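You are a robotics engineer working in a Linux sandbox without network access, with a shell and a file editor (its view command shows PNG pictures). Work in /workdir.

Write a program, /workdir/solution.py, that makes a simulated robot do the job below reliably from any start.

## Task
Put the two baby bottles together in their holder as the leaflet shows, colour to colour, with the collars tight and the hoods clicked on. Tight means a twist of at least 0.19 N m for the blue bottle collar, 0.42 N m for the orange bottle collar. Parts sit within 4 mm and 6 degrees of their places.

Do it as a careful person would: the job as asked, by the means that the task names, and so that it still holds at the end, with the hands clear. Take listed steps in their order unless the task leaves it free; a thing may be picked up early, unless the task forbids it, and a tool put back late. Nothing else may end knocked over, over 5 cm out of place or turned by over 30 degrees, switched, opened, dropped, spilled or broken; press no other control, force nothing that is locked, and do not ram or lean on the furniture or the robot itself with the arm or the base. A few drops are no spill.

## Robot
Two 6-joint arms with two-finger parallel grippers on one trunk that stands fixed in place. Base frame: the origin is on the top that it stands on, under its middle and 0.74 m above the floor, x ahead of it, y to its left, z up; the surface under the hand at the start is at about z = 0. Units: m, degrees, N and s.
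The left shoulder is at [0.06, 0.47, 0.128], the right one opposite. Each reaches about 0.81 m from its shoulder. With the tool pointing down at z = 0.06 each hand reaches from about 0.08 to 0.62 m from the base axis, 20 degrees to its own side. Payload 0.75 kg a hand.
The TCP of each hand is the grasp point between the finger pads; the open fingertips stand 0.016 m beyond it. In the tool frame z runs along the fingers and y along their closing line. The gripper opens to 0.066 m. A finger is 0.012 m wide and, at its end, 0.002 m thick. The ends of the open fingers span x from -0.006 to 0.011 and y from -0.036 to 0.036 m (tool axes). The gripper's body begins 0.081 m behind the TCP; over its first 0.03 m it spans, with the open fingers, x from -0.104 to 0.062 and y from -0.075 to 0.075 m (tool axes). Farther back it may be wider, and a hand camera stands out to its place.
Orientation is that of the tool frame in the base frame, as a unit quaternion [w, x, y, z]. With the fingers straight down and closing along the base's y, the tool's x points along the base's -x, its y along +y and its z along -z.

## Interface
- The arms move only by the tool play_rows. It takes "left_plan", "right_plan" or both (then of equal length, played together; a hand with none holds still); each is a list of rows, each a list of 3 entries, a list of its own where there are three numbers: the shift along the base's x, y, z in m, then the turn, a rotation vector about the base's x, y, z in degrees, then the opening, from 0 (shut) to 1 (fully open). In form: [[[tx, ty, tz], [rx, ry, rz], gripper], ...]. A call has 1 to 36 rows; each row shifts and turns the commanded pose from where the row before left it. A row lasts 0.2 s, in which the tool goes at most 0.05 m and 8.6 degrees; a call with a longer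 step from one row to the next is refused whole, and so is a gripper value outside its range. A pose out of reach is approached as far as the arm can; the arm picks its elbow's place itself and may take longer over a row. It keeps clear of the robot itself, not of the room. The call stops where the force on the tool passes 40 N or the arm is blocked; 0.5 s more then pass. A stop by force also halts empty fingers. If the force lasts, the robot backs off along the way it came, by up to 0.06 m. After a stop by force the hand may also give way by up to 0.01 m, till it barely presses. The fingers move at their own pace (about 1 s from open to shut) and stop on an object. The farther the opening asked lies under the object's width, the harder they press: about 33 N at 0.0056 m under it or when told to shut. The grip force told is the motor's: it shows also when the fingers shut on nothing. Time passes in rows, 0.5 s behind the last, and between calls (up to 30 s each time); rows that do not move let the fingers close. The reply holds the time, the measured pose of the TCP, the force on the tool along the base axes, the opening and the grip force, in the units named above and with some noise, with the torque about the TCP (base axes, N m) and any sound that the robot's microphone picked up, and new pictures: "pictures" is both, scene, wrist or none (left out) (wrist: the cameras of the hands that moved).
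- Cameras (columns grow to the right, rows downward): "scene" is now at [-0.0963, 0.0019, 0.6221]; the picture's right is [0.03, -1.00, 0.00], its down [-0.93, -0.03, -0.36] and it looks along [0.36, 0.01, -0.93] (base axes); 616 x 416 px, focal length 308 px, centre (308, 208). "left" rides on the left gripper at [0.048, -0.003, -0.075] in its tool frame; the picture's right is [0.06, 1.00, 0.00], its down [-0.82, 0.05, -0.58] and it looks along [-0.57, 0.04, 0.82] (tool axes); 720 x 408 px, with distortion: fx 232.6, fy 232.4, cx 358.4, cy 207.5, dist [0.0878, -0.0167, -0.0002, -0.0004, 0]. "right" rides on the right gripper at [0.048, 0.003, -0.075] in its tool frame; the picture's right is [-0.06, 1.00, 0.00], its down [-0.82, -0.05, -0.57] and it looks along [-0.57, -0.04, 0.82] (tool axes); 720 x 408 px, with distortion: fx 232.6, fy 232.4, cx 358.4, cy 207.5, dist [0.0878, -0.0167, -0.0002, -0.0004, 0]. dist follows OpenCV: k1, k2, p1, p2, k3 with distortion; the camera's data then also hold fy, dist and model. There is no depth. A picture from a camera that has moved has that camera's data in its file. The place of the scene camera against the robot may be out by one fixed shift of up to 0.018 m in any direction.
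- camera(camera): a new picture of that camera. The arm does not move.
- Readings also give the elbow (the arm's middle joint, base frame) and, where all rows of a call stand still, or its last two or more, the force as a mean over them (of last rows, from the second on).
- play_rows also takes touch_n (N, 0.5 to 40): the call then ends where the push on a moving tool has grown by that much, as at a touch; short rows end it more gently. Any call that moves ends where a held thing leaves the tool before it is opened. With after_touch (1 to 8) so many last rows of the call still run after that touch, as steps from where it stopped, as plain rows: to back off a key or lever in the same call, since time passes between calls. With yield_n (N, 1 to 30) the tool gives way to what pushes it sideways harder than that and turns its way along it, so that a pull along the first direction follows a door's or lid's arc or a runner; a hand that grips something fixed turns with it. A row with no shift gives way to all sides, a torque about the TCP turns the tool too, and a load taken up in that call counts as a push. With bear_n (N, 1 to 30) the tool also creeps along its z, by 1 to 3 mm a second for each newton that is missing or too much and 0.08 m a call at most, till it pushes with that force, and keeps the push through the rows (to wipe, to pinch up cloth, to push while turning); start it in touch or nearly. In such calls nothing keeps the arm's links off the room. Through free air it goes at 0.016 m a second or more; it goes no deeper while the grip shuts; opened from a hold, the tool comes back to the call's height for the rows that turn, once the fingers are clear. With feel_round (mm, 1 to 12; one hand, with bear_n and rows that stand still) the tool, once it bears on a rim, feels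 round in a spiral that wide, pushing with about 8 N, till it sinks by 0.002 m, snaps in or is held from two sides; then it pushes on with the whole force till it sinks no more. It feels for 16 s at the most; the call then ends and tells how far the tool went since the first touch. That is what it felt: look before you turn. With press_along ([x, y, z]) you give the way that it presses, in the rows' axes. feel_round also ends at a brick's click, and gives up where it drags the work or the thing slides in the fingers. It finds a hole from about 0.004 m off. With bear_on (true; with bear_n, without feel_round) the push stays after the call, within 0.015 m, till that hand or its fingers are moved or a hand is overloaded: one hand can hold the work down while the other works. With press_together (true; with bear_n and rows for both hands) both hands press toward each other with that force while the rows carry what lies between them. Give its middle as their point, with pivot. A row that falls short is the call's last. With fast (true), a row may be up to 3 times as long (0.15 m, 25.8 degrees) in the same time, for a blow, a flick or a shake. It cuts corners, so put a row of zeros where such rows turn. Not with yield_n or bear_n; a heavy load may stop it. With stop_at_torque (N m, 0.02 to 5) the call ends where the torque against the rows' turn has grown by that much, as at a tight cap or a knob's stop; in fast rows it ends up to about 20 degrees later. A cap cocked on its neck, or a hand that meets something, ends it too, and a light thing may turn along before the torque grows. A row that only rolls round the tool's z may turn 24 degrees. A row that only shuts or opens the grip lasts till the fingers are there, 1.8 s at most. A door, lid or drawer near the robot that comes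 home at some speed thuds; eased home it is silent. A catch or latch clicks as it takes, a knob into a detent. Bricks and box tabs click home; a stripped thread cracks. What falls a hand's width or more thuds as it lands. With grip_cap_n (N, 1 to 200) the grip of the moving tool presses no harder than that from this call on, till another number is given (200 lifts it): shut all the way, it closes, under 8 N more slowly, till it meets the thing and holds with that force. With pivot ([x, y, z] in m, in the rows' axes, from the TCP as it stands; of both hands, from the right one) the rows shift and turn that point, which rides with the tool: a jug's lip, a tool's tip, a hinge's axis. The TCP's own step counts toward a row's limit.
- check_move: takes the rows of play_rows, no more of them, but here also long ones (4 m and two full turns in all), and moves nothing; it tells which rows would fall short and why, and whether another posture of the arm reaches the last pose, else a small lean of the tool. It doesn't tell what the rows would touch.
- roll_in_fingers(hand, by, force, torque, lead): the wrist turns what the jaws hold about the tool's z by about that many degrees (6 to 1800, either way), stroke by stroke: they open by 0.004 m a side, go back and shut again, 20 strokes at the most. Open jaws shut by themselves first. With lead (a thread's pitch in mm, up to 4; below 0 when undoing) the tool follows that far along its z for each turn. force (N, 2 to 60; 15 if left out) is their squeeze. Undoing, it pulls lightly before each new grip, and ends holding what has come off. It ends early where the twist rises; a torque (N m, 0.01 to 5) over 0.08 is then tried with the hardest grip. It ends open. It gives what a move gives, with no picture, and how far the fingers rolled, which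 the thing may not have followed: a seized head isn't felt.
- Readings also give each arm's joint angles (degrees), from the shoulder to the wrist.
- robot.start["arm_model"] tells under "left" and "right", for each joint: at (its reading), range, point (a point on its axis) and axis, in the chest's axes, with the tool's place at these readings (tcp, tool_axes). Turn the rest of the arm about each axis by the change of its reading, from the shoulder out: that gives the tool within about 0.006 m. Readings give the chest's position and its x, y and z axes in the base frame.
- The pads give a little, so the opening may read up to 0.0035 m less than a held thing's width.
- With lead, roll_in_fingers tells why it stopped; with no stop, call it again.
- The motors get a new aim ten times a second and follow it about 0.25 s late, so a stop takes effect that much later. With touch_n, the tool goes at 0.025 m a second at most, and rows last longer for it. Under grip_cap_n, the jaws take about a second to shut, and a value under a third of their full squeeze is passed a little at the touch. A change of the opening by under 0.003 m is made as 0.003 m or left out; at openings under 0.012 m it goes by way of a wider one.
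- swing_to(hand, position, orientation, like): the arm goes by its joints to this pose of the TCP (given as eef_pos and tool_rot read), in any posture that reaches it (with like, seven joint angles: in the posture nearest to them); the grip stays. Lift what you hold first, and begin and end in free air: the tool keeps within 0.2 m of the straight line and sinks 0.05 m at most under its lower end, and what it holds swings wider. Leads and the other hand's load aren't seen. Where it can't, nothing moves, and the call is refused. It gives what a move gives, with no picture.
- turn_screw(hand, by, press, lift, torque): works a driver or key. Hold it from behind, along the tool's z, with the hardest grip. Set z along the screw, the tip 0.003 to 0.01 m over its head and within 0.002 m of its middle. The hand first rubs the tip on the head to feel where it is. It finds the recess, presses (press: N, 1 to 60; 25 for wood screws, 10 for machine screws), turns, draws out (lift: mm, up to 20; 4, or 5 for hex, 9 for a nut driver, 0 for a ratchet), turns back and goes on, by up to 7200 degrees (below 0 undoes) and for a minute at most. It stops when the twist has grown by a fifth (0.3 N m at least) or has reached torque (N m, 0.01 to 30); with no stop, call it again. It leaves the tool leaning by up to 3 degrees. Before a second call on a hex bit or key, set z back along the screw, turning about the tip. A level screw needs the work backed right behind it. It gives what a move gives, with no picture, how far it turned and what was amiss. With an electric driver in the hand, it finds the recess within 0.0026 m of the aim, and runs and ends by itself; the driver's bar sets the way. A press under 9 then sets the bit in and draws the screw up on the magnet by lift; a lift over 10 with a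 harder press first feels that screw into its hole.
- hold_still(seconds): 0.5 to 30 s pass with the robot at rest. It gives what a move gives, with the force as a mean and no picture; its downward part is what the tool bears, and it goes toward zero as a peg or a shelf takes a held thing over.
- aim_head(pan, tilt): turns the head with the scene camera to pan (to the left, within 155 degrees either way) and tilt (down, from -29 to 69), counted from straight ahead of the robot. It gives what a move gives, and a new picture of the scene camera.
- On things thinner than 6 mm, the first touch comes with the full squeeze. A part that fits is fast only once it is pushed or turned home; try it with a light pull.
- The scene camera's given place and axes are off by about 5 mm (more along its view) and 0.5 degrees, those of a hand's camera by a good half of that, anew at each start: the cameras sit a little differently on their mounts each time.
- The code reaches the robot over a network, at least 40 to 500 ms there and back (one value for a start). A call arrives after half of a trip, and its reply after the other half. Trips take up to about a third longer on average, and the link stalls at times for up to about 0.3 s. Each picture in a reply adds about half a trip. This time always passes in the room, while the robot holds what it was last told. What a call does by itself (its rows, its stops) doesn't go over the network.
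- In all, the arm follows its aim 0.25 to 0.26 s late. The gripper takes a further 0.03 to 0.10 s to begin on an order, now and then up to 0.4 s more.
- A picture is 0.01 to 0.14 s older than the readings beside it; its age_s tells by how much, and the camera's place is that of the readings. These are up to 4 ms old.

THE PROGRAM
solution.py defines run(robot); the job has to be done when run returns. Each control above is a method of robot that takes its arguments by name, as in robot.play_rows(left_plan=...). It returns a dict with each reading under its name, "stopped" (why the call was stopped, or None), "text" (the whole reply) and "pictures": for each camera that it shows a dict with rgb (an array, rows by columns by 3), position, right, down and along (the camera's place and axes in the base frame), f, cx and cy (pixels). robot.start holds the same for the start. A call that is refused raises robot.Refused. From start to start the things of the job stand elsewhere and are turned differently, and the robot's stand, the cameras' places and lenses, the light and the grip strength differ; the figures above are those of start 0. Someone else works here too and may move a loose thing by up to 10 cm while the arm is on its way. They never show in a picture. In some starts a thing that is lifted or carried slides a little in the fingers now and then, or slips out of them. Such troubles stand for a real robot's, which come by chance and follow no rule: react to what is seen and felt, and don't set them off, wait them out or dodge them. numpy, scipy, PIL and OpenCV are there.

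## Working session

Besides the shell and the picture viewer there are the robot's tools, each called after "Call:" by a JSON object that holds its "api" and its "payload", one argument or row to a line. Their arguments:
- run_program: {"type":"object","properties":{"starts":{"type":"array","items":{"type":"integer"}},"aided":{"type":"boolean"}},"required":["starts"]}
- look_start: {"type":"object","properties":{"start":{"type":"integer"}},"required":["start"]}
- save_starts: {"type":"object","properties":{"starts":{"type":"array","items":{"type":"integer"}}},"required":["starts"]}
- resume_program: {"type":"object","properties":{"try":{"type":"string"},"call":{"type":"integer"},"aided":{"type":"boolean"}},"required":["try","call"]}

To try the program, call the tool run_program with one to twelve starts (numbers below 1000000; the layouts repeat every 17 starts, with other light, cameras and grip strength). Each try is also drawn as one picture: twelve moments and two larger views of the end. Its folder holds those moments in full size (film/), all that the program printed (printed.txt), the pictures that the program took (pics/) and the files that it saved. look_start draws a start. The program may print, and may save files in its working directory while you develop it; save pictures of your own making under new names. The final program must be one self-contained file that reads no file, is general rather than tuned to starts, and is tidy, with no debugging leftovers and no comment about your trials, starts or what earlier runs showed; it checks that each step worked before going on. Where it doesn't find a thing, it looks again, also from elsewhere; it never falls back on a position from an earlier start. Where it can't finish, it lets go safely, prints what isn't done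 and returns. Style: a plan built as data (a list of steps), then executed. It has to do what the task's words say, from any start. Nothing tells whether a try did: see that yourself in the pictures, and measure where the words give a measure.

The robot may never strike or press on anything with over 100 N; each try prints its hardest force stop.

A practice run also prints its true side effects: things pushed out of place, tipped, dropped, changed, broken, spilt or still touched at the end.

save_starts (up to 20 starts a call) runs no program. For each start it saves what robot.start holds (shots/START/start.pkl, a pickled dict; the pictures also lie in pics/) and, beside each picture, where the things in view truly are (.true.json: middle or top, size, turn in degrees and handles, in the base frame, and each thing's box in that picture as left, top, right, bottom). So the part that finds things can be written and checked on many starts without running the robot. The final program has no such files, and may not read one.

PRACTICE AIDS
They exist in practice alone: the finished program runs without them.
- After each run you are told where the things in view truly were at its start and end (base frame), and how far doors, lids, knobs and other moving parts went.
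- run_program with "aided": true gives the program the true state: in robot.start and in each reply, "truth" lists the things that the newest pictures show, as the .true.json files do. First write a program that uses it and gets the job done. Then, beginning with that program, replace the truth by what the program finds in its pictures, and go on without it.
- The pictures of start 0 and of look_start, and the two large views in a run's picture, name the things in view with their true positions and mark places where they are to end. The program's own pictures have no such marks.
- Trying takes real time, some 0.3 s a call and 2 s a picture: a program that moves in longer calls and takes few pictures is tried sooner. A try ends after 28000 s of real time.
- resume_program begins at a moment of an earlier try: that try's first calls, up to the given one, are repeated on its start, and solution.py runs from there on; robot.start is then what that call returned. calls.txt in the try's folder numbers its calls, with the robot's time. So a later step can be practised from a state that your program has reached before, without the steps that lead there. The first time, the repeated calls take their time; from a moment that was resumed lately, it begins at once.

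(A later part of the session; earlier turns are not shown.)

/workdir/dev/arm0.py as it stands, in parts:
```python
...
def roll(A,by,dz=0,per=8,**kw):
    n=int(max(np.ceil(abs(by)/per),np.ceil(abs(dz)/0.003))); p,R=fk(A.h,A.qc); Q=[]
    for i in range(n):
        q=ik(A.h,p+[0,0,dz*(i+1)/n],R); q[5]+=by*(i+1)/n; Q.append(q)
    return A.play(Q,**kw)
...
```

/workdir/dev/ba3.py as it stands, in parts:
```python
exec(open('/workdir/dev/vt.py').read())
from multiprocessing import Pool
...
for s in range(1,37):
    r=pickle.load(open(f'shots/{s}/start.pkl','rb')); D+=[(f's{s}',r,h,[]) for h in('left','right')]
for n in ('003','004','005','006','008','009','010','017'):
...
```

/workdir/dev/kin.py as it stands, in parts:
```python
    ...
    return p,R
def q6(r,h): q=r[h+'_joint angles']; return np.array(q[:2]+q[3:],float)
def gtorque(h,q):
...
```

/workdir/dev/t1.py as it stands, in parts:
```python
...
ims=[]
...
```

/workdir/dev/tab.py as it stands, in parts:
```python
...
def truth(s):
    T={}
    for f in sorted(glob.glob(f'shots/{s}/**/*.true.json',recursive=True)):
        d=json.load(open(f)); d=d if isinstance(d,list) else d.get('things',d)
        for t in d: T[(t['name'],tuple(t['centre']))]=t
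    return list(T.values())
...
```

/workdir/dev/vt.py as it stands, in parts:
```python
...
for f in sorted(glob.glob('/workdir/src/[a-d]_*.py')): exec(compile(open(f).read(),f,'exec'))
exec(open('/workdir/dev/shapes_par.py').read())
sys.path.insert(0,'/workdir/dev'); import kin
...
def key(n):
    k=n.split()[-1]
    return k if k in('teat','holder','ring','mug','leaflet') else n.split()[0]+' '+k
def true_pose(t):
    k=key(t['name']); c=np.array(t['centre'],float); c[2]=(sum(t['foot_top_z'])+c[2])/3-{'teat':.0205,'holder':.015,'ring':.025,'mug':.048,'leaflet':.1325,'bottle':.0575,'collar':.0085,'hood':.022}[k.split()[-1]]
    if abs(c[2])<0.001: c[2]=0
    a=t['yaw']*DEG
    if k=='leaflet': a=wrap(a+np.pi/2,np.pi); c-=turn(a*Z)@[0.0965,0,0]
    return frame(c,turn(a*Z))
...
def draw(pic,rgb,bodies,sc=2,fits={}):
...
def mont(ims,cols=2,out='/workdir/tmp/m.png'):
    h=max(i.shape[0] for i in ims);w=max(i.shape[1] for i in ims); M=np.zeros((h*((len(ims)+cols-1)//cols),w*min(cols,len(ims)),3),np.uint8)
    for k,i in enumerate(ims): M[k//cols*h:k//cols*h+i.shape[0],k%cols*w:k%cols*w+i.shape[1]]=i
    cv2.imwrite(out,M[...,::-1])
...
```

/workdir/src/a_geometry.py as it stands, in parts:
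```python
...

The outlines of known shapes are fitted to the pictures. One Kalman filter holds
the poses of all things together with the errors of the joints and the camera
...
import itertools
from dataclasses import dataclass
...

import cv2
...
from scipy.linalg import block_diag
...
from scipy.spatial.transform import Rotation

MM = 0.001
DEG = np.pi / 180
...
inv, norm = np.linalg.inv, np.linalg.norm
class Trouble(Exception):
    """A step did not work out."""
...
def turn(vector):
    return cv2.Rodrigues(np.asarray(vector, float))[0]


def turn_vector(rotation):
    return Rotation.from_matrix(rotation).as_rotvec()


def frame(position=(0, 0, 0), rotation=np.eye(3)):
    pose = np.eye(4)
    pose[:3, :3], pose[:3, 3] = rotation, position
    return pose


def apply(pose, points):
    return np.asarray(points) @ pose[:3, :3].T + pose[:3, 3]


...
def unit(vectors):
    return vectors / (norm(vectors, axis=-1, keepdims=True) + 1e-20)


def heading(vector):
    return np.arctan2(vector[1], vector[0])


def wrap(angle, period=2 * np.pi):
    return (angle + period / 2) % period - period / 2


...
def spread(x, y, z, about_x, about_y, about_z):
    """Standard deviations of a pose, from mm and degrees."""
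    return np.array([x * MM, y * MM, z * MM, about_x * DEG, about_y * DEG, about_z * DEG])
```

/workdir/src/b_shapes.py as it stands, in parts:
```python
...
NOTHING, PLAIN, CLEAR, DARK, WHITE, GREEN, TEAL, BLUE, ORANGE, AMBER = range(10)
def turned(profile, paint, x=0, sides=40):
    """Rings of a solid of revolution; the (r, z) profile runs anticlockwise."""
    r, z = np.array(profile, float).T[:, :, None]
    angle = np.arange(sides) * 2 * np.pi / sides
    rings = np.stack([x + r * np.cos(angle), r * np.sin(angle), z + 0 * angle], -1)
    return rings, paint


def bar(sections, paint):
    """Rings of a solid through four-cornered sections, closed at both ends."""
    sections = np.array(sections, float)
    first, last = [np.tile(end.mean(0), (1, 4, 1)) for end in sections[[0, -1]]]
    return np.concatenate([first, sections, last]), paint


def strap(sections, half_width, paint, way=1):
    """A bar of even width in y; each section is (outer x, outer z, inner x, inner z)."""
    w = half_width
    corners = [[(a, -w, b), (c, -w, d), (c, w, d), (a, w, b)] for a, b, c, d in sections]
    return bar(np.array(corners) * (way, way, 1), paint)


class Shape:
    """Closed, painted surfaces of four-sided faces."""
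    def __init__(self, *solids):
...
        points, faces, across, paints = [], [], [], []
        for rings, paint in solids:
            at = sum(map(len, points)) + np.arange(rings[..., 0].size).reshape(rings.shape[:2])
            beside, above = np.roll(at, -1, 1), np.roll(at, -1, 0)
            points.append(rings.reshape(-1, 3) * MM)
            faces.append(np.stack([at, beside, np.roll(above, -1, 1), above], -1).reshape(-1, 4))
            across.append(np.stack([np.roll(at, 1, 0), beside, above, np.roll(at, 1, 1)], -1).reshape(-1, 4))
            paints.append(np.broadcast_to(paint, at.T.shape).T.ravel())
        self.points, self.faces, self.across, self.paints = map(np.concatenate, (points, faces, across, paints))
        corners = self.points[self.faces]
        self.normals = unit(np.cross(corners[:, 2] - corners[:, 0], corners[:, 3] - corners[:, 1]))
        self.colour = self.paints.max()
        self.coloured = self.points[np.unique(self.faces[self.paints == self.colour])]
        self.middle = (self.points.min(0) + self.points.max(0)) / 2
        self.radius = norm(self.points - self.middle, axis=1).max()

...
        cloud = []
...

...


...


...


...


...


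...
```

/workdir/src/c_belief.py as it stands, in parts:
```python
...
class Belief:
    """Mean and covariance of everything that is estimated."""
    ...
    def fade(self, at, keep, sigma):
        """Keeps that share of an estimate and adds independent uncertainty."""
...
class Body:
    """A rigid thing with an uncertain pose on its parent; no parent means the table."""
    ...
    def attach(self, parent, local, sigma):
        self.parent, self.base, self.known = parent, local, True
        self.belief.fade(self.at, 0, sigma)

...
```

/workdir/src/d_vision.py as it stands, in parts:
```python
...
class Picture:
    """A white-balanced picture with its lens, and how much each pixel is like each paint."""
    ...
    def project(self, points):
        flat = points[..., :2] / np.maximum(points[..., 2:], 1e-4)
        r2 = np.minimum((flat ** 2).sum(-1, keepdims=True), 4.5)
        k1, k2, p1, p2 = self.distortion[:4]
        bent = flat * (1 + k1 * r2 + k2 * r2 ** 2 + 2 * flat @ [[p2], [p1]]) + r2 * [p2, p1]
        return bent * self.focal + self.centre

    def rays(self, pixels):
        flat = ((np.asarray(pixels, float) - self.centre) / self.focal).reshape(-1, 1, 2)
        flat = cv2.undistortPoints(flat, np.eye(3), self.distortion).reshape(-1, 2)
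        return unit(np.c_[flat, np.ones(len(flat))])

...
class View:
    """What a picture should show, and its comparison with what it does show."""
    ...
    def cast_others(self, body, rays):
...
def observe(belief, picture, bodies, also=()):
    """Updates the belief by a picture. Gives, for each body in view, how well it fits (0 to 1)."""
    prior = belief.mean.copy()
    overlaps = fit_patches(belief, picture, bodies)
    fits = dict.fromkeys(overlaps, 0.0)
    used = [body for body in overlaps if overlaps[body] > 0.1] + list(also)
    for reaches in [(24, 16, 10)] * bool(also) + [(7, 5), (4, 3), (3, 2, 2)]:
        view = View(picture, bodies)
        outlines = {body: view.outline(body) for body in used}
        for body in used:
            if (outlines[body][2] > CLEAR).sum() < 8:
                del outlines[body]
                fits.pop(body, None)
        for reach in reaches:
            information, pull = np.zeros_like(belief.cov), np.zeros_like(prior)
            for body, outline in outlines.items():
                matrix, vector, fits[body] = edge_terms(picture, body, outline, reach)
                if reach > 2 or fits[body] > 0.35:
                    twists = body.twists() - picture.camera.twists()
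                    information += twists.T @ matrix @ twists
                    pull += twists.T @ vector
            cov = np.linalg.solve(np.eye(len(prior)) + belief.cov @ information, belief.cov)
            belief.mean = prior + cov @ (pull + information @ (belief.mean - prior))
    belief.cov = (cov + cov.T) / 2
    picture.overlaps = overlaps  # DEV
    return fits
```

View /workdir/tmp/m.png

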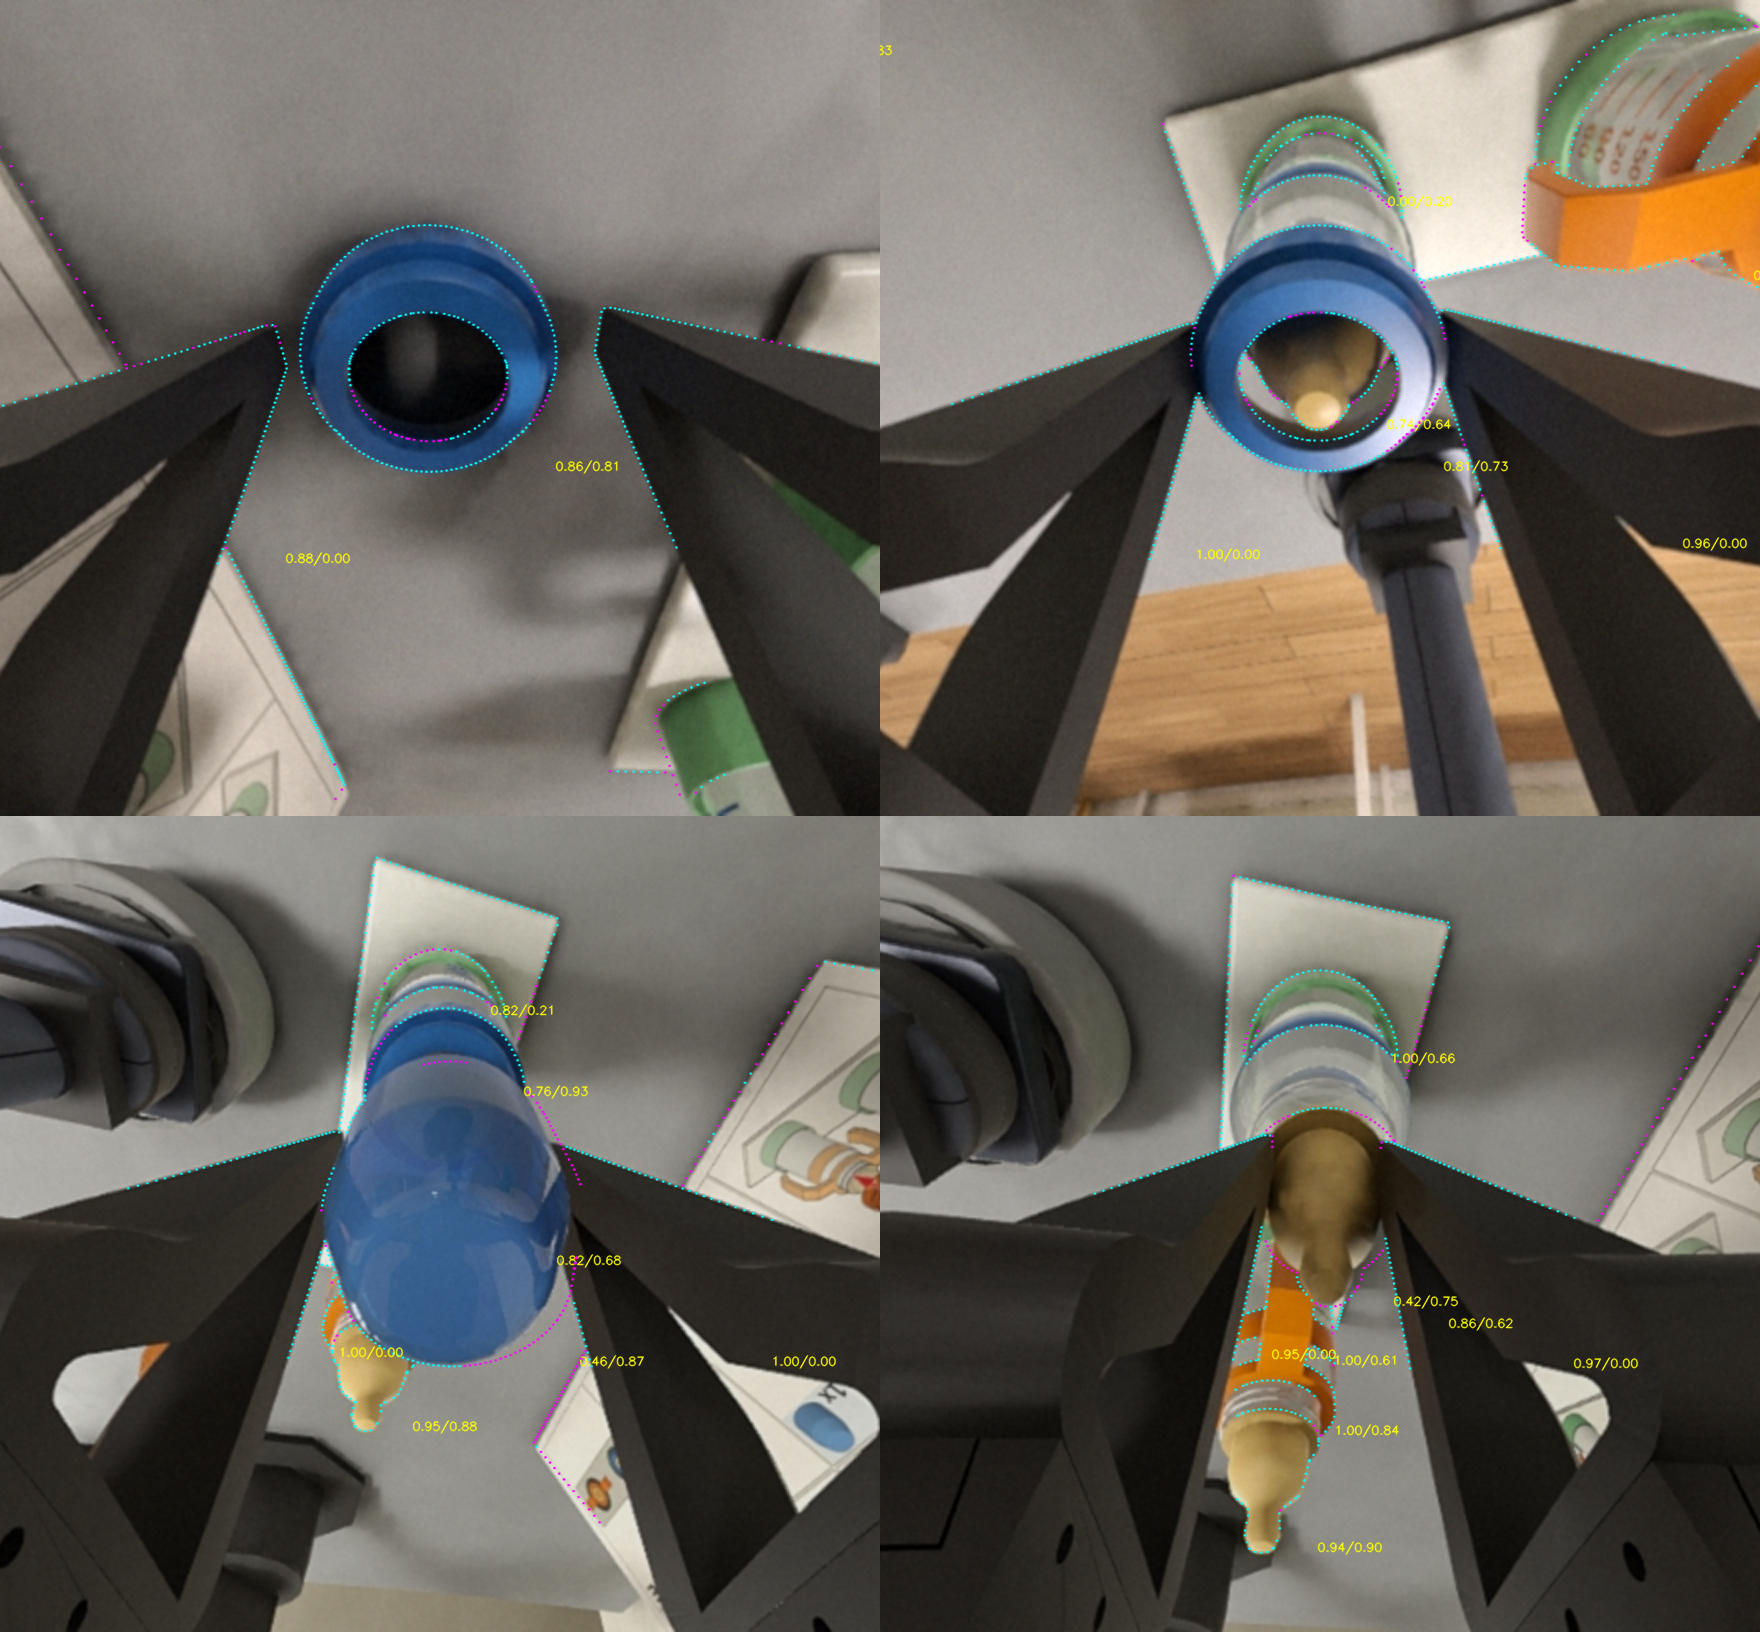

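```bash
cd /workdir
python3 - <<'EOF'
s=open('src/b_shapes.py').read()
s=s.replace('''        points, faces, across, paints = [], [], [], []
''','''        self.solids = solids
        points, faces, across, paints = [], [], [], []
''')
s=s.rstrip()+'''

    @cached_property
    def cloud(self):
        """Points all over the surface."""
        cloud = []
        for a, b, c, d in self.points[self.faces]:
            across, along = [int(norm(side) / (8 * MM)) + 2 for side in (b - a, d - a)]
            cloud.append(np.linspace(np.linspace(a, b, across), np.linspace(d, c, across), along).reshape(-1, 3))
        cloud = np.concatenate(cloud)
        return cloud[np.unique(np.round(cloud / (4 * MM)), axis=0, return_index=True)[1]]

    def squashed(self, share):
        return Shape(*[(rings * (1, share, 1), paint) for rings, paint in self.solids])


def bottle_shape(colour):
    profile = [(0, 0), (26.9, 0), (26.9, 69.9), (26.9, 86.3), (26.9, 91), (19, 99), (19, 115), (0, 115)]
    return Shape(turned(profile, [PLAIN, CLEAR, colour] + [PLAIN] * 5))


def collar_shape(colour):
    profile = [(20, 0), (25.1, 0), (25.1, 10.8), (21.1, 10.8), (21.1, 16.9), (15.4, 16.9), (15.4, 13.5), (20, 13.5)]
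    return Shape(turned(profile, [colour] * 5 + [PLAIN] * 3))


def hood_shape(colour):
    return Shape(turned([(0, 0), (24.7, 0), (24.7, 25.2), (20.5, 36), (18.4, 42), (15, 44), (0, 44)], colour))


def finger_shape(side):
    sections = [(26, -33, 5, 36, -80), (22, -23, 5, 28, -50), (16.7, -15, 3.5, 16.4, -25), (8.4, -1.5, 0.05, 1.9, 16)]
    corners = [[(x, side * y, z) for x, y in ((near, gap), (near, gap + thick), (far, gap + thick), (far, gap))][::side]
               for near, far, gap, thick, z in sections]
    return Shape(bar(corners, [PLAIN] * 3 + [DARK, DARK, PLAIN]))


HANDLE = [(24, 49.9, 24, 44.1), (45.9, 49.9, 43.2, 44.1), (57, 37.4, 50.2, 35.9), (56.5, 8.7, 50.3, 9.7), (51.4, 0, 45.2, 2)]
RING_SHAPE = Shape(turned([(20.4, 44.1), (25.9, 44.1), (25.9, 49.9), (20.4, 49.9)], ORANGE),
                   *[strap(HANDLE, 8.7, ORANGE, way) for way in (1, -1)])
TEAT_SHAPE = Shape(turned([(0, 0), (13.6, 0), (13.6, 5.1), (19, 5.1), (19, 6.7), (15, 6.7), (15.7, 12), (13, 23),
                           (7.5, 27.8), (5, 30), (5.8, 37.4), (4, 41.1), (0, 41.1)], AMBER))
HOLDER_SHAPE = Shape(strap([(-114.6, 5, -114.6, 0), (114.6, 5, 114.6, 0)], 42.1, [[PLAIN]] * 3 + [[WHITE]]),
                     *[turned([(28.5, 5), (31.7, 5), (31.7, 28.6), (28.5, 28.6)], GREEN, x) for x in (-60, 60)])
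MUG_SHAPE = Shape(turned([(0, 0), (40, 0), (40, 96), (0, 96)], [TEAL, TEAL, PLAIN, PLAIN]))
LEAFLET_SHAPE = Shape(strap([(0, 2, 2, 0), (191, 265, 193, 263)], 210, WHITE))


'''
open('src/b_shapes.py','w').write(s)
s=open('src/a_geometry.py').read()
s=s.replace("from dataclasses import dataclass\n","from dataclasses import dataclass\nfrom functools import cached_property\n").replace("from scipy.spatial.transform","from scipy.spatial import cKDTree\nfrom scipy.spatial.transform")
open('src/a_geometry.py','w').write(s)
s=open('src/d_vision.py').read()
s=s.replace("overlaps[body] > 0.2]","overlaps[body] > 0.1]")
open('src/d_vision.py','w').write(s)
EOF
cat > src/e_arm.py <<'EOF'
# ---------------------------------------------------------------- arms

LOWEST = np.radians([-172, -100, 15, -120, -102, -172])
HIGHEST = np.radians([172, 68, 170, 120, 123, 172])
STIFFNESS = np.array([43, 265, 227, 10, 37, 10.0])
SAG = np.radians([0, 0.15, 0.15, 0, 0, 0])
SLACK = np.radians([0.15, 0.12, 0.12, 0.25, 0.25, 0.25])
UPPER_ARM, FOREARM, HAND = np.array([0.05955, 0, 0.3]), 0.3, 0.1997
WIDEST = 0.066


def pointing(yaw, pitch=0.0):
    """Tool axes with the fingers leaning from straight down toward a heading."""
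    return turn(yaw * Z) @ turn(-pitch * Y) @ np.diag([-1.0, 1, -1])


def camera_pose(data):
    left, _, right = np.linalg.svd(np.array([data['right'], data['down'], data['along']], float).T)
    return frame(data['position'], left @ right)


def beads(start, end, radius, count):
    """Spheres (x, y, z, radius) along a line."""
    return np.c_[np.linspace(start, end, count), np.full(count, radius)]


def hand_spheres(opening):
    half = opening / 2 / MM
    finger = [(3, 1, 9, 7), (3, 5, -5, 11), (1, 11, -24, 17), (0, 18, -48, 23), (0, 22, -75, 25)]
    rest = [(0, -48, -97, 30), (0, 0, -97, 30), (0, 48, -97, 30), (51, 0, -86, 14), (-82, 0, -112, 32),
            (-48, 0, -122, 30), (0, 0, -140, 42), (0, 0, -175, 40)]
    return np.array([(x, side * (half + y), z, r) for side in (1, -1) for x, y, z, r in finger] + rest) * MM


class Arm:
    """One arm with its hand and camera. Joint angles are true ones unless called read or aim."""

    def __init__(self, robot, belief, hand):
        self.robot, self.belief, self.hand = robot, belief, hand
        self.side = 1 if hand == 'left' else -1
        self.shoulder = np.array([0.06, 0.47 * self.side, 0.128])
        self.offset = belief.add(np.radians([1.2, 0.8, 0.8, 2.5, 2.5, 2.5]))
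        self.flex = belief.add(np.radians([0, 0.1, 0.1, 0, 0.5, 0]))
        self.slack = belief.add(SLACK)
        self.camera = Body(belief, hand)
        self.fingers = [Body(belief, 'finger', finger_shape(side)) for side in (1, -1)]
        self.read, self.held, self.sounds = None, None, []
        self.grip, self.drift = 1.0, np.zeros((2, 6))
        self.note(robot.start)
        self.aim, self.aim_sure = self.read - SAG * self.weight(self.read), False
        mount = inv(self.forward(self.read)[0]) @ camera_pose(robot.start['pictures'][hand])
        self.camera.attach(self, mount, spread(2.5, 2, 2.5, 0.25, 0.25, 0.25))

    def forward(self, joints):
        """The tool's pose, and a point on and the direction of each joint's axis."""
        sign = -self.side
        waist = turn(sign * joints[0] * Z)
        elbow = self.shoulder + waist @ turn(joints[1] * Y) @ UPPER_ARM
        forearm = waist @ turn((joints[1] + joints[2] - np.pi / 2) * Y) @ turn(sign * joints[3] * X)
        wrist = elbow + FOREARM * forearm[:, 0]
        tool = forearm @ turn((joints[4] + np.pi / 2) * Y) @ turn(sign * joints[5] * Z)
        points = np.array([self.shoulder, self.shoulder, elbow, wrist, wrist, wrist])
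        axes = np.array([sign * Z, waist[:, 1], waist[:, 1], sign * forearm[:, 0], forearm[:, 1], sign * tool[:, 2]])
        return frame(wrist + HAND * tool[:, 2], tool), points, axes

    def inverse(self, pose, stretch=0.595):
        """Joint angles for a tool pose, or None where it is out of reach."""
        sign, wrist = -self.side, apply(pose, -HAND * Z) - self.shoulder
        if not 0.1 < norm(wrist) < stretch:
            return None
        upper, crook = norm(UPPER_ARM), np.arctan2(UPPER_ARM[0], UPPER_ARM[2])
        bend = np.arccos((wrist @ wrist - upper ** 2 - FOREARM ** 2) / (2 * upper * FOREARM))
        lean = np.arctan2(norm(wrist[:2]), wrist[2]) - np.arctan2(FOREARM * np.sin(bend), upper + FOREARM * np.cos(bend))
        rest = (turn(heading(wrist) * Z) @ turn((lean + bend - np.pi / 2) * Y)).T @ pose[:3, :3]
        way = -1 if rest[2, 2] > 0 else 1
        joints = np.array([sign * heading(wrist), lean - crook, bend + crook,
                           sign * np.arctan2(way * rest[1, 2], -way * rest[2, 2]),
                           way * np.arccos(np.clip(rest[0, 2], -1, 1)),
                           sign * np.arctan2(way * rest[0, 1], -way * rest[0, 0])])
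        return joints if (joints > LOWEST).all() and (joints < HIGHEST).all() else None

    def reach(self, pose):
        joints = self.inverse(pose)
        if joints is None:
            raise Trouble(f'the {self.hand} hand cannot reach there')
        return joints

    def weight(self, joints):
        """The torque of the arm's own weight on each joint."""
        tool, points, axes = self.forward(joints)
        shoulder, elbow, wrist = points[1:4]
        masses = [(1, 0.8, 0.3 * shoulder + 0.7 * elbow), (2, 0.73, 0.37 * elbow + 0.63 * wrist),
                  (5, 0.72, apply(tool, [-0.017, 0, -0.1]))]
        return sum((np.arange(6) <= last) * np.cross(axes, centre - points)[:, 2] * -9.81 * mass
                   for last, mass, centre in masses)

    def errors(self, joints):
        mean = self.belief.mean
        return mean[self.offset] + mean[self.slack] + mean[self.flex] * self.weight(joints)

    def joints(self):
        mean = self.belief.mean
        return self.read + mean[self.offset] + mean[self.slack] + mean[self.flex] * self.load

    def pose(self):
        return self.forward(self.joints())[0]

    def twists(self):
        _, points, axes = self.forward(self.joints())
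        twists = np.zeros((6, len(self.belief.mean)))
        twists[:, self.offset] = twists[:, self.slack] = np.c_[np.cross(points, axes), axes].T
        twists[:, self.flex] = twists[:, self.offset] * self.load
        return twists

    def spheres(self, joints):
        tool, points, _ = self.forward(joints)
        hand = hand_spheres(WIDEST)
        return np.r_[np.c_[apply(tool, hand[:, :3]), hand[:, 3]], beads(points[3], points[2], 0.042, 8),
                     beads(points[2], (points[1] + points[2]) / 2, 0.045, 4)]

    def note(self, reply):
        """Takes over the readings; the tool's pose refines the rounded joint angles."""
        read = np.radians(np.delete(reply[self.hand + '_joint angles'], 2))
        tool, points, axes = self.forward(read)
        rotation = Rotation.from_quat(np.roll(reply[self.hand + '_tool_rot'], -1)).as_matrix()
        rates = np.r_[9 * np.cross(axes, tool[:3, 3] - points).T, axes.T, np.eye(6)]
        misses = np.r_[9 * (reply[self.hand + '_eef_pos'] - tool[:3, 3]), turn_vector(rotation @ tool[:3, :3].T), [0] * 6]
        read += np.linalg.lstsq(rates, misses, rcond=None)[0]
        if self.read is not None:
            keep = np.exp(-np.sqrt(abs(read - self.read) / (20 * DEG)))
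            self.belief.fade(self.slack, keep, SLACK * np.sqrt(1 - keep ** 2))
        self.read, self.load = read, self.weight(read)
        self.opening = reply[self.hand + '_opening']
        self.twist = reply[self.hand + '_ft_torque'][2]
        self.sounds += [line for line in reply.get('text', '').splitlines() if line.startswith('heard')]
        for finger, side in zip(self.fingers, (1, -1)):
            finger.attach(self, frame(side * self.opening / 2 * Y), spread(0.2, 0.1, 0.2, 0.1, 0.1, 0.1))

    def swing(self, aim):
        """Goes by the joints, which also tells the robot the aim outright."""
        pose = self.forward(aim)[0]
        reply = self.robot.swing_to(hand=self.hand, position=pose[:3, 3].tolist(),
                                    orientation=np.roll(Rotation.from_matrix(pose[:3, :3]).as_quat(), 1).tolist(),
                                    like=np.insert(np.degrees(aim), 2, 0).tolist())
        self.aim, self.aim_sure = aim, True
        self.check(reply)

    def check(self, reply):
        self.note(reply)
        short = any('out of reach' in key for key in reply)
        if reply['stopped'] or short:
            self.aim, self.aim_sure = self.read - short * SAG * self.load, False
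            raise Trouble(reply['stopped'] or f'the {self.hand} hand fell short')

    def send(self, aims, rest=1, **options):
        """Plays one row for each aim, then rows at rest."""
        aims = list(aims)
        aims += [aims[-1] if aims else self.aim] * rest
        for first in range(0, len(aims), 36):
            batch = aims[first:first + 36]
            poses = [self.forward(aim)[0] for aim in [self.aim] + batch]
            rows = [[(b[:3, 3] - a[:3, 3]).tolist(), np.degrees(turn_vector(b[:3, :3] @ a[:3, :3].T)).round(7).tolist(),
                     self.grip] for a, b in zip(poses, poses[1:])]
            reply = self.robot.play_rows(**{self.hand + '_plan': rows}, **options)
            self.aim = batch[-1]
            self.check(reply)

    def aim_for(self, read, way):
        """The aim that brings soft, rubbing joints to these readings, each coming from one side."""
        load = self.weight(read)
        friction = np.radians([0.1, 0.15 + 0.085 * abs(load[1]), 0.25, 0.14, 0.2, 0.1])
        return read - SAG * load + way * friction - self.drift[0] * (1 + way) / 2 - self.drift[1] * (1 - way) / 2

    def follow(self, path, free=True):
        """Goes through close joint positions. In free air it eases off at the end and learns from the miss."""
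        read, way, aims = self.read, np.zeros(6), []
        for joints in path:
            wanted = joints - self.errors(joints)
            moves = abs(wanted - read) > 0.04 * DEG
            read, way = np.where(moves, wanted, read), np.where(moves, np.sign(wanted - read), way)
            aims.append(self.aim_for(read, way))
        self.send(aims + aims[-1:] * 2 + [self.aim_for(read, 0.3 * way)] * free)
        if free:
            self.drift += 0.3 * np.clip(self.read - read, -0.4 * DEG, 0.4 * DEG) * [way > 0, way < 0]

    def travel(self, corners):
        """Goes along straight lines in joint space, swinging past a straight wrist."""
        if not self.aim_sure:
            self.swing(self.aim)
        path, straight = [], False
        for start, end in zip(corners, corners[1:]):
            count = int(abs(end - start) @ [2, 1.5, 1.2, 1, 1, 0] / (6 * DEG) + abs(end - start)[5] / (5 * DEG)) + 3
            for share in (1 - np.cos(np.linspace(0, np.pi, count))) / 2:
                joints = start + share * (end - start)
                if abs(joints[4]) < 12 * DEG:
                    straight = True
                elif straight:
                    if path:
                        self.follow(path)
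                    self.swing(self.aim_for(joints - self.errors(joints), np.zeros(6)))
                    path, straight = [joints], False
                else:
                    path.append(joints)
        self.follow(path)

    def glide(self, goal, step=8 * MM, free=True):
        """Moves the tool in a straight line."""
        start = self.pose()
        shift, spin = goal[:3, 3] - start[:3, 3], turn_vector(goal[:3, :3] @ start[:3, :3].T)
        count = int(max(norm(shift) / step, norm(spin) / (4 * DEG))) + 1
        self.follow([self.reach(frame(start[:3, 3] + share * shift, turn(share * spin) @ start[:3, :3]))
                     for share in np.arange(1, count + 1) / count], free)

    def settle(self, goal, within, point=(0, 0, 0)):
        """Brings a point of the tool to its place; the wrist makes up the last small miss."""
        for _ in range(7):
            joints = self.joints()
            tool, points, axes = self.forward(joints)
            miss = apply(goal, point) - apply(tool, point)
            if abs(miss[2]) > max(within, 1.2 * MM) or norm(miss[:2]) > within + 2 * MM \
                    or norm(turn_vector(goal[:3, :3] @ tool[:3, :3].T)) > 1.2 * DEG:
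                self.glide(goal)
            elif norm(miss[:2]) > within:
                rates = np.cross(axes, apply(tool, point) - points)[3:5].T
                joints[3:5] += np.linalg.lstsq(rates * [[1], [1], [0.3]], miss * [1, 1, 0.3], rcond=None)[0]
                self.follow([joints])
            else:
                return

    def bear(self, poses, force):
        """Goes through tool poses while pushing down with about that force."""
        aims = []
        for pose, push in zip(poses, np.broadcast_to(force, len(poses))):
            joints = self.reach(pose)
            _, points, axes = self.forward(joints)
            give = np.cross(axes, pose[:3, 3] - points)[:, 2] * -push / STIFFNESS
            aims.append(self.aim_for(joints - self.errors(joints), np.zeros(6)) + give)
        self.send(aims, rest=2)

    def set_opening(self, opening, force=200):
        self.grip = opening / WIDEST
        self.send([], rest=3, grip_cap_n=force)


EOF
cat > src/f_room.py <<'EOF'
# ---------------------------------------------------------------- the room

MAST = beads([0, 0, 0.06], [-0.15, 0, 0.6], 0.03, 24)
FEET = [((0, 0, 0), [(58, 0), (58, 30), (45, 75), (0, 75)])] + \
       [((0.06, y, 0), [(105, 0), (105, 20), (85, 20), (85, 90), (60, 90), (60, 160), (0, 160)]) for y in (0.47, -0.47)]
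FIXED = np.concatenate([Shape(turned(profile, PLAIN)).cloud + place for place, profile in FEET])
FARTHEST = 0.58
STANDING = spread(8, 8, 0.1, 0.1, 0.1, 5)


def on_table(place):
    return -0.1 < place[0] < 0.62 and abs(place[1]) < 0.7


class Room:
    """What the robot knows of the things around it, and how it looks and gets about."""

    def __init__(self, robot, shapes):
        self.robot, self.belief = robot, Belief()
        self.arms = [Arm(robot, self.belief, hand) for hand in ('left', 'right')]
        self.head = Body(self.belief, 'scene')
        self.head.attach(None, frame(), spread(10, 10, 12, 0.5, 0.5, 0.5))
        self.things = {name: Body(self.belief, name, shape) for name, shape in shapes.items()}
        self.holder = self.things['holder']
        self.refuted = []

    def other(self, arm):
        return self.arms[arm is self.arms[0]]

    def known(self):
        return [thing for thing in self.things.values() if thing.known]

    def stack(self, thing):
        """A thing with all that sits on it."""
        return [thing] + [part for child in self.known() if child.parent is thing for part in self.stack(child)]

    # looking

    def snap(self, arm=None):
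        camera = arm.camera if arm else self.head
        reply = self.robot.camera(camera=camera.name)
        data = reply['pictures'][camera.name]
        if not arm:
            camera.base = camera_pose(data)
        elif arm.hand + '_joint angles' in reply:
            arm.note(reply)
        blinds = [MAST] + [other.spheres(other.joints()) for other in self.arms if other is not arm]
        return Picture(data, camera, np.concatenate(blinds))

    def shown(self, picture):
        return self.known() + (picture.camera.parent.fingers if picture.camera.parent else [])

    def look(self, arm=None):
        """Takes a picture, by a hand or else by the head. Gives how well each thing in view fits."""
        picture = self.snap(arm)
        fits = observe(self.belief, picture, self.shown(picture))
        astray = [thing for thing in self.things.values() if not thing.known or not thing.parent and fits.get(thing, 1) < 0.35]
        if self.spot(picture, astray):
            fits = observe(self.belief, picture, self.shown(picture))
        self.report(picture, fits)  # DEV
        return fits

    def try_at(self, picture, thing, pixel, rotation):
        """Stands a thing on the table where a pixel shows it. Gives its overlap there, and that pose."""
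        camera, overlap = picture.camera.pose(), 0
        anchor, foot = thing.shape.coloured.mean(0), -(thing.shape.points @ rotation[2]).min()
        for reach in (0.5, 0.1, 0):
            ray = camera[:3, :3] @ picture.rays(pixel)[0]
            distance = (camera[2, 3] - foot - anchor @ rotation[2]) / max(-ray[2], 1e-3)
            thing.attach(None, frame(camera[:3, 3] + distance * ray - rotation @ anchor, rotation), STANDING)
            if distance < 0.05 or not on_table(thing.place()):
                return 0, thing.pose()
            if reach:
                doubt = (reach * thing.shape.radius * picture.focal[0] / distance) ** 2 * np.eye(2)
                match = View(picture, self.shown(picture)).match(thing, doubt)
                if not match or match[0] < 0.25:
                    return 0, thing.pose()
                overlap, pixel = match[0], pixel + match[1]
        return overlap, thing.pose()

    def patches(self, picture, colour):
        count, labels, stats, _ = cv2.connectedComponentsWithStats((picture.like[colour] > 0.5).astype(np.uint8))
        found = [np.argwhere(labels == i)[::stats[i, 4] // 100 + 1, ::-1] for i in range(1, count) if stats[i, 4] >= 25]
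        return found

    def explained(self, picture, patch, colour):
        paints = View(picture, self.shown(picture)).cast_others(None, picture.rays(patch))[1]
        return np.isin(paints, (colour, PLAIN, CLEAR)).mean() > 0.5

    def has_room(self, thing):
        points = apply(thing.pose(), thing.shape.cloud)
        leaflet = self.things['leaflet']
        if leaflet.known and thing is not leaflet:
            behind, aside, _ = apply(inv(leaflet.pose()), points.mean(0))
            if behind > -0.01 and abs(aside) < 0.21:
                return False
        others = [apply(other.pose(), other.shape.cloud) for other in self.known() if other not in self.stack(thing)]
        return norm(np.concatenate(others + [FIXED])[:, :2] - points.mean(0)[:2], axis=1).min() > 0.01

    def spot(self, picture, things):
        """Looks for things anywhere in a picture. Gives those that it found."""
        before = {thing: (thing.parent, thing.local(), thing.known) for thing in things}
        offers, found = [], []
        for thing in things:
            thing.known = False
        for thing in things:
            colour = thing.shape.colour
            for patch in self.patches(picture, colour):
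                if not self.explained(picture, patch, colour):
                    for rotation in resting_turns(thing.shape):
                        offers.append((*self.try_at(picture, thing, patch.mean(0), rotation), thing, patch))
                    thing.known = False
        for overlap, pose, thing, patch in sorted(offers, key=lambda offer: -offer[0]):
            if overlap > 0.45 and not thing.known and not self.explained(picture, patch, thing.shape.colour):
                thing.attach(None, pose, STANDING)
                thing.known = self.has_room(thing) and not any(
                    thing.shape is shape and norm(pose[:3, 3] - place) < 0.015 for shape, place in self.refuted)
                found += [thing] * thing.known
                thing.score = overlap  # DEV
        for thing, (parent, local, known) in before.items():
            if thing not in found:
                thing.attach(parent, local, STANDING)
                thing.known = known
        return found

    # getting about

    def clearance(self, arm, ignore=()):
        """A function that tells how far the arm and its load are from all else, for given joint angles."""
        carried = self.stack(arm.held) if arm.held else []
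        clouds = [apply(thing.pose(), thing.shape.cloud) for thing in self.known() if thing not in [*ignore, *carried]]
        tree = cKDTree(np.concatenate(clouds + [FIXED]))
        load = np.concatenate([np.zeros((0, 3))] + [apply(inv(arm.pose()) @ thing.pose(), thing.shape.cloud[::9])
                                                    for thing in carried if thing not in ignore])
        balls = np.r_[MAST, self.other(arm).spheres(self.other(arm).joints())]

        def gap(joints):
            spheres = np.r_[arm.spheres(joints), np.c_[apply(arm.forward(joints)[0], load), np.full(len(load), 2 * MM)]]
            centres = spheres[:, :3]
            apart = [tree.query(centres, distance_upper_bound=0.1)[0], centres[:, 2] + 0.02, FARTHEST - centres[:, 0],
                     (norm(centres[:, None] - balls[:, :3], axis=2) - balls[:, 3]).min(1)]
            return (np.min(apart, 0) - spheres[:, 3]).min()

        return gap

    def go(self, arm, pose):
        """Moves a hand to a pose along the lowest way that is clear."""
        start, goal, gap = arm.joints(), arm.reach(pose), self.clearance(arm)
        ends = [(arm.forward(joints)[0][:3, 3], gap(joints)) for joints in (start, goal)]

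        def raised(joints, height, farthest=0.58):
            tool = arm.forward(joints)[0]
            tool[2, 3] = max(tool[2, 3], height)
            wrist = apply(tool, -HAND * Z) - arm.shoulder
            out = min(norm(wrist[:2]), np.sqrt(max(farthest ** 2 - wrist[2] ** 2, 0.04)))
            tool[:2, 3] += unit(wrist[:2]) * out - wrist[:2]
            found = arm.inverse(tool)
            return joints if found is None else found

        def shortfall(corners):
            worst = 0
            for a, b in zip(corners, corners[1:]):
                for joints in np.linspace(a, b, int(abs(b - a) @ [2, 2, 2, 1, 1, 0.5] / (4 * DEG)) + 2):
                    place = arm.forward(joints)[0][:3, 3]
                    wanted = min(0.025, *[there - 2 * MM + 0.15 * norm(place - end) for end, there in ends])
                    worst = max(worst, wanted - gap(joints))
            return worst

        ways = [[start, goal]] + [[start, raised(start, z), raised(goal, z), goal] for z in (0.12, 0.16, 0.2, 0.24, 0.28)]
        ways += [[start, raised(start, z), raised(start, z, out), raised(goal, z, out), raised(goal, z), goal]
                 for z in (0.22, 0.3) for out in (0.48, 0.4)]
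        tried = []
        for way in ways:
            tried.append(shortfall(way))
            if tried[-1] == 0:
                break
        if min(tried) > 0.015:
            raise Trouble(f'no clear way for the {arm.hand} hand')
        way = ways[int(np.argmin(tried))]
        arm.travel(way[:1] + [b for a, b in zip(way, way[1:]) if abs(b - a).max() > 1e-6 or b is goal])

    def park(self, arm):
        pose = frame(arm.shoulder + [0.24, -0.04 * arm.side, 0.14], pointing(-10 * DEG * arm.side))
        if norm(arm.pose()[:3, 3] - pose[:3, 3]) > 0.03:
            self.go(arm, pose)


def resting_turns(shape):
    if shape is LEAFLET_SHAPE:
        yaws = range(-30, 31, 10)
    else:
        yaws = range(0, 180, 12) if shape in (RING_SHAPE, HOLDER_SHAPE) else [0]
    return [turn(yaw * DEG * Z) for yaw in yaws]


EOF
cat > dev/t2.py <<'EOF'
import pickle,glob,json,time,sys
for f in sorted(glob.glob('/workdir/src/[a-f]_*.py')): exec(compile(open(f).read(),f,'exec'))
exec(open('/workdir/dev/vt.py').read().split("shapes_par.py').read())")[1])
from tab import truth
SH={'holder':HOLDER_SHAPE,'leaflet':LEAFLET_SHAPE,'mug':MUG_SHAPE,'ring':RING_SHAPE,'teat':TEAT_SHAPE,'teat 2':TEAT_SHAPE}
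for n,c in(('blue',BLUE),('orange',ORANGE)): SH.update({n+' bottle':bottle_shape(c),n+' collar':collar_shape(c),n+' hood':hood_shape(c)})
class Fake:
    def __init__(s,r): s.start=r
    def camera(s,camera): return s.start
def one(s):
    r=pickle.load(open(f'shots/{s}/start.pkl','rb')); R=Room(Fake(r),SH); out=[]
    R.report=lambda p,f:out.append((p,f)); t=time.time()
    R.spot(R.snap(),[R.things['leaflet']]); R.look(); t=time.time()-t; T=truth(s); o=[]
    for n,b in R.things.items():
        c=[true_pose(x) for x in T if key(x['name'])==n.replace(' 2','')]
        if not b.known: o.append(n.upper()+' MISSING'); continue
        if c:
            e=min(norm(x[:2,3]-b.place()[:2]) for x in c)*1000
            if e>25 or b.score<0.6 or n=='leaflet': o.append(f'{n} {e:.0f}mm {b.score:.2f}/{out[0][1].get(b,-1):.2f}'+(f' {wrap(heading(b.pose()[:,0])-heading(c[0][:,0]))/DEG:.0f}deg' if n=='leaflet' else ''))
        else: o.append(f'{n} extra {b.place()} {b.score:.2f}')
    print(s,round(t,1),'; '.join(o),flush=True)
    p,f=out[0]; im=draw(p,r['pictures']['scene']['rgb'],R.known(),sc=1.5,fits=f); C=apply(inv(p.camera.pose()),p.blinds[:,:3])
    for c,rad in zip(C,p.blinds[:,3]):
        if c[2]>0.05: cv2.circle(im,tuple((p.project(c)*1.5).astype(int)),int(rad/c[2]*p.focal[0]*1.5),(255,80,80),1)
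    return im
from multiprocessing import Pool
with Pool(2) as P: ims=P.map(one,list(map(int,sys.argv[1:])),1)
mont(ims[:4])
EOF
export OMP_NUM_THREADS=1 OPENBLAS_NUM_THREADS=1; time python3 dev/t2.py 1 4 9 14
```

```text
1 2.7 holder 15mm 0.48/0.88; leaflet 23mm 0.73/-1.00 -8deg; BLUE BOTTLE MISSING; ORANGE BOTTLE MISSING; orange collar 16mm 0.58/0.94
4 2.9 leaflet 101mm 0.61/-1.00 16deg; mug 31mm 0.86/0.73; ring 7mm 0.48/0.95; blue collar 10mm 0.59/0.88
9 1.8 leaflet 124mm 0.61/-1.00 -4deg; ring 26mm 0.74/1.00; blue bottle 17mm 0.57/0.89; ORANGE BOTTLE MISSING
14 2.6 leaflet 9mm 0.67/-1.00 -6deg; MUG MISSING; TEAT 2 MISSING
real	0m6.373s
user	0m10.140s
sys	0m0.681s
```

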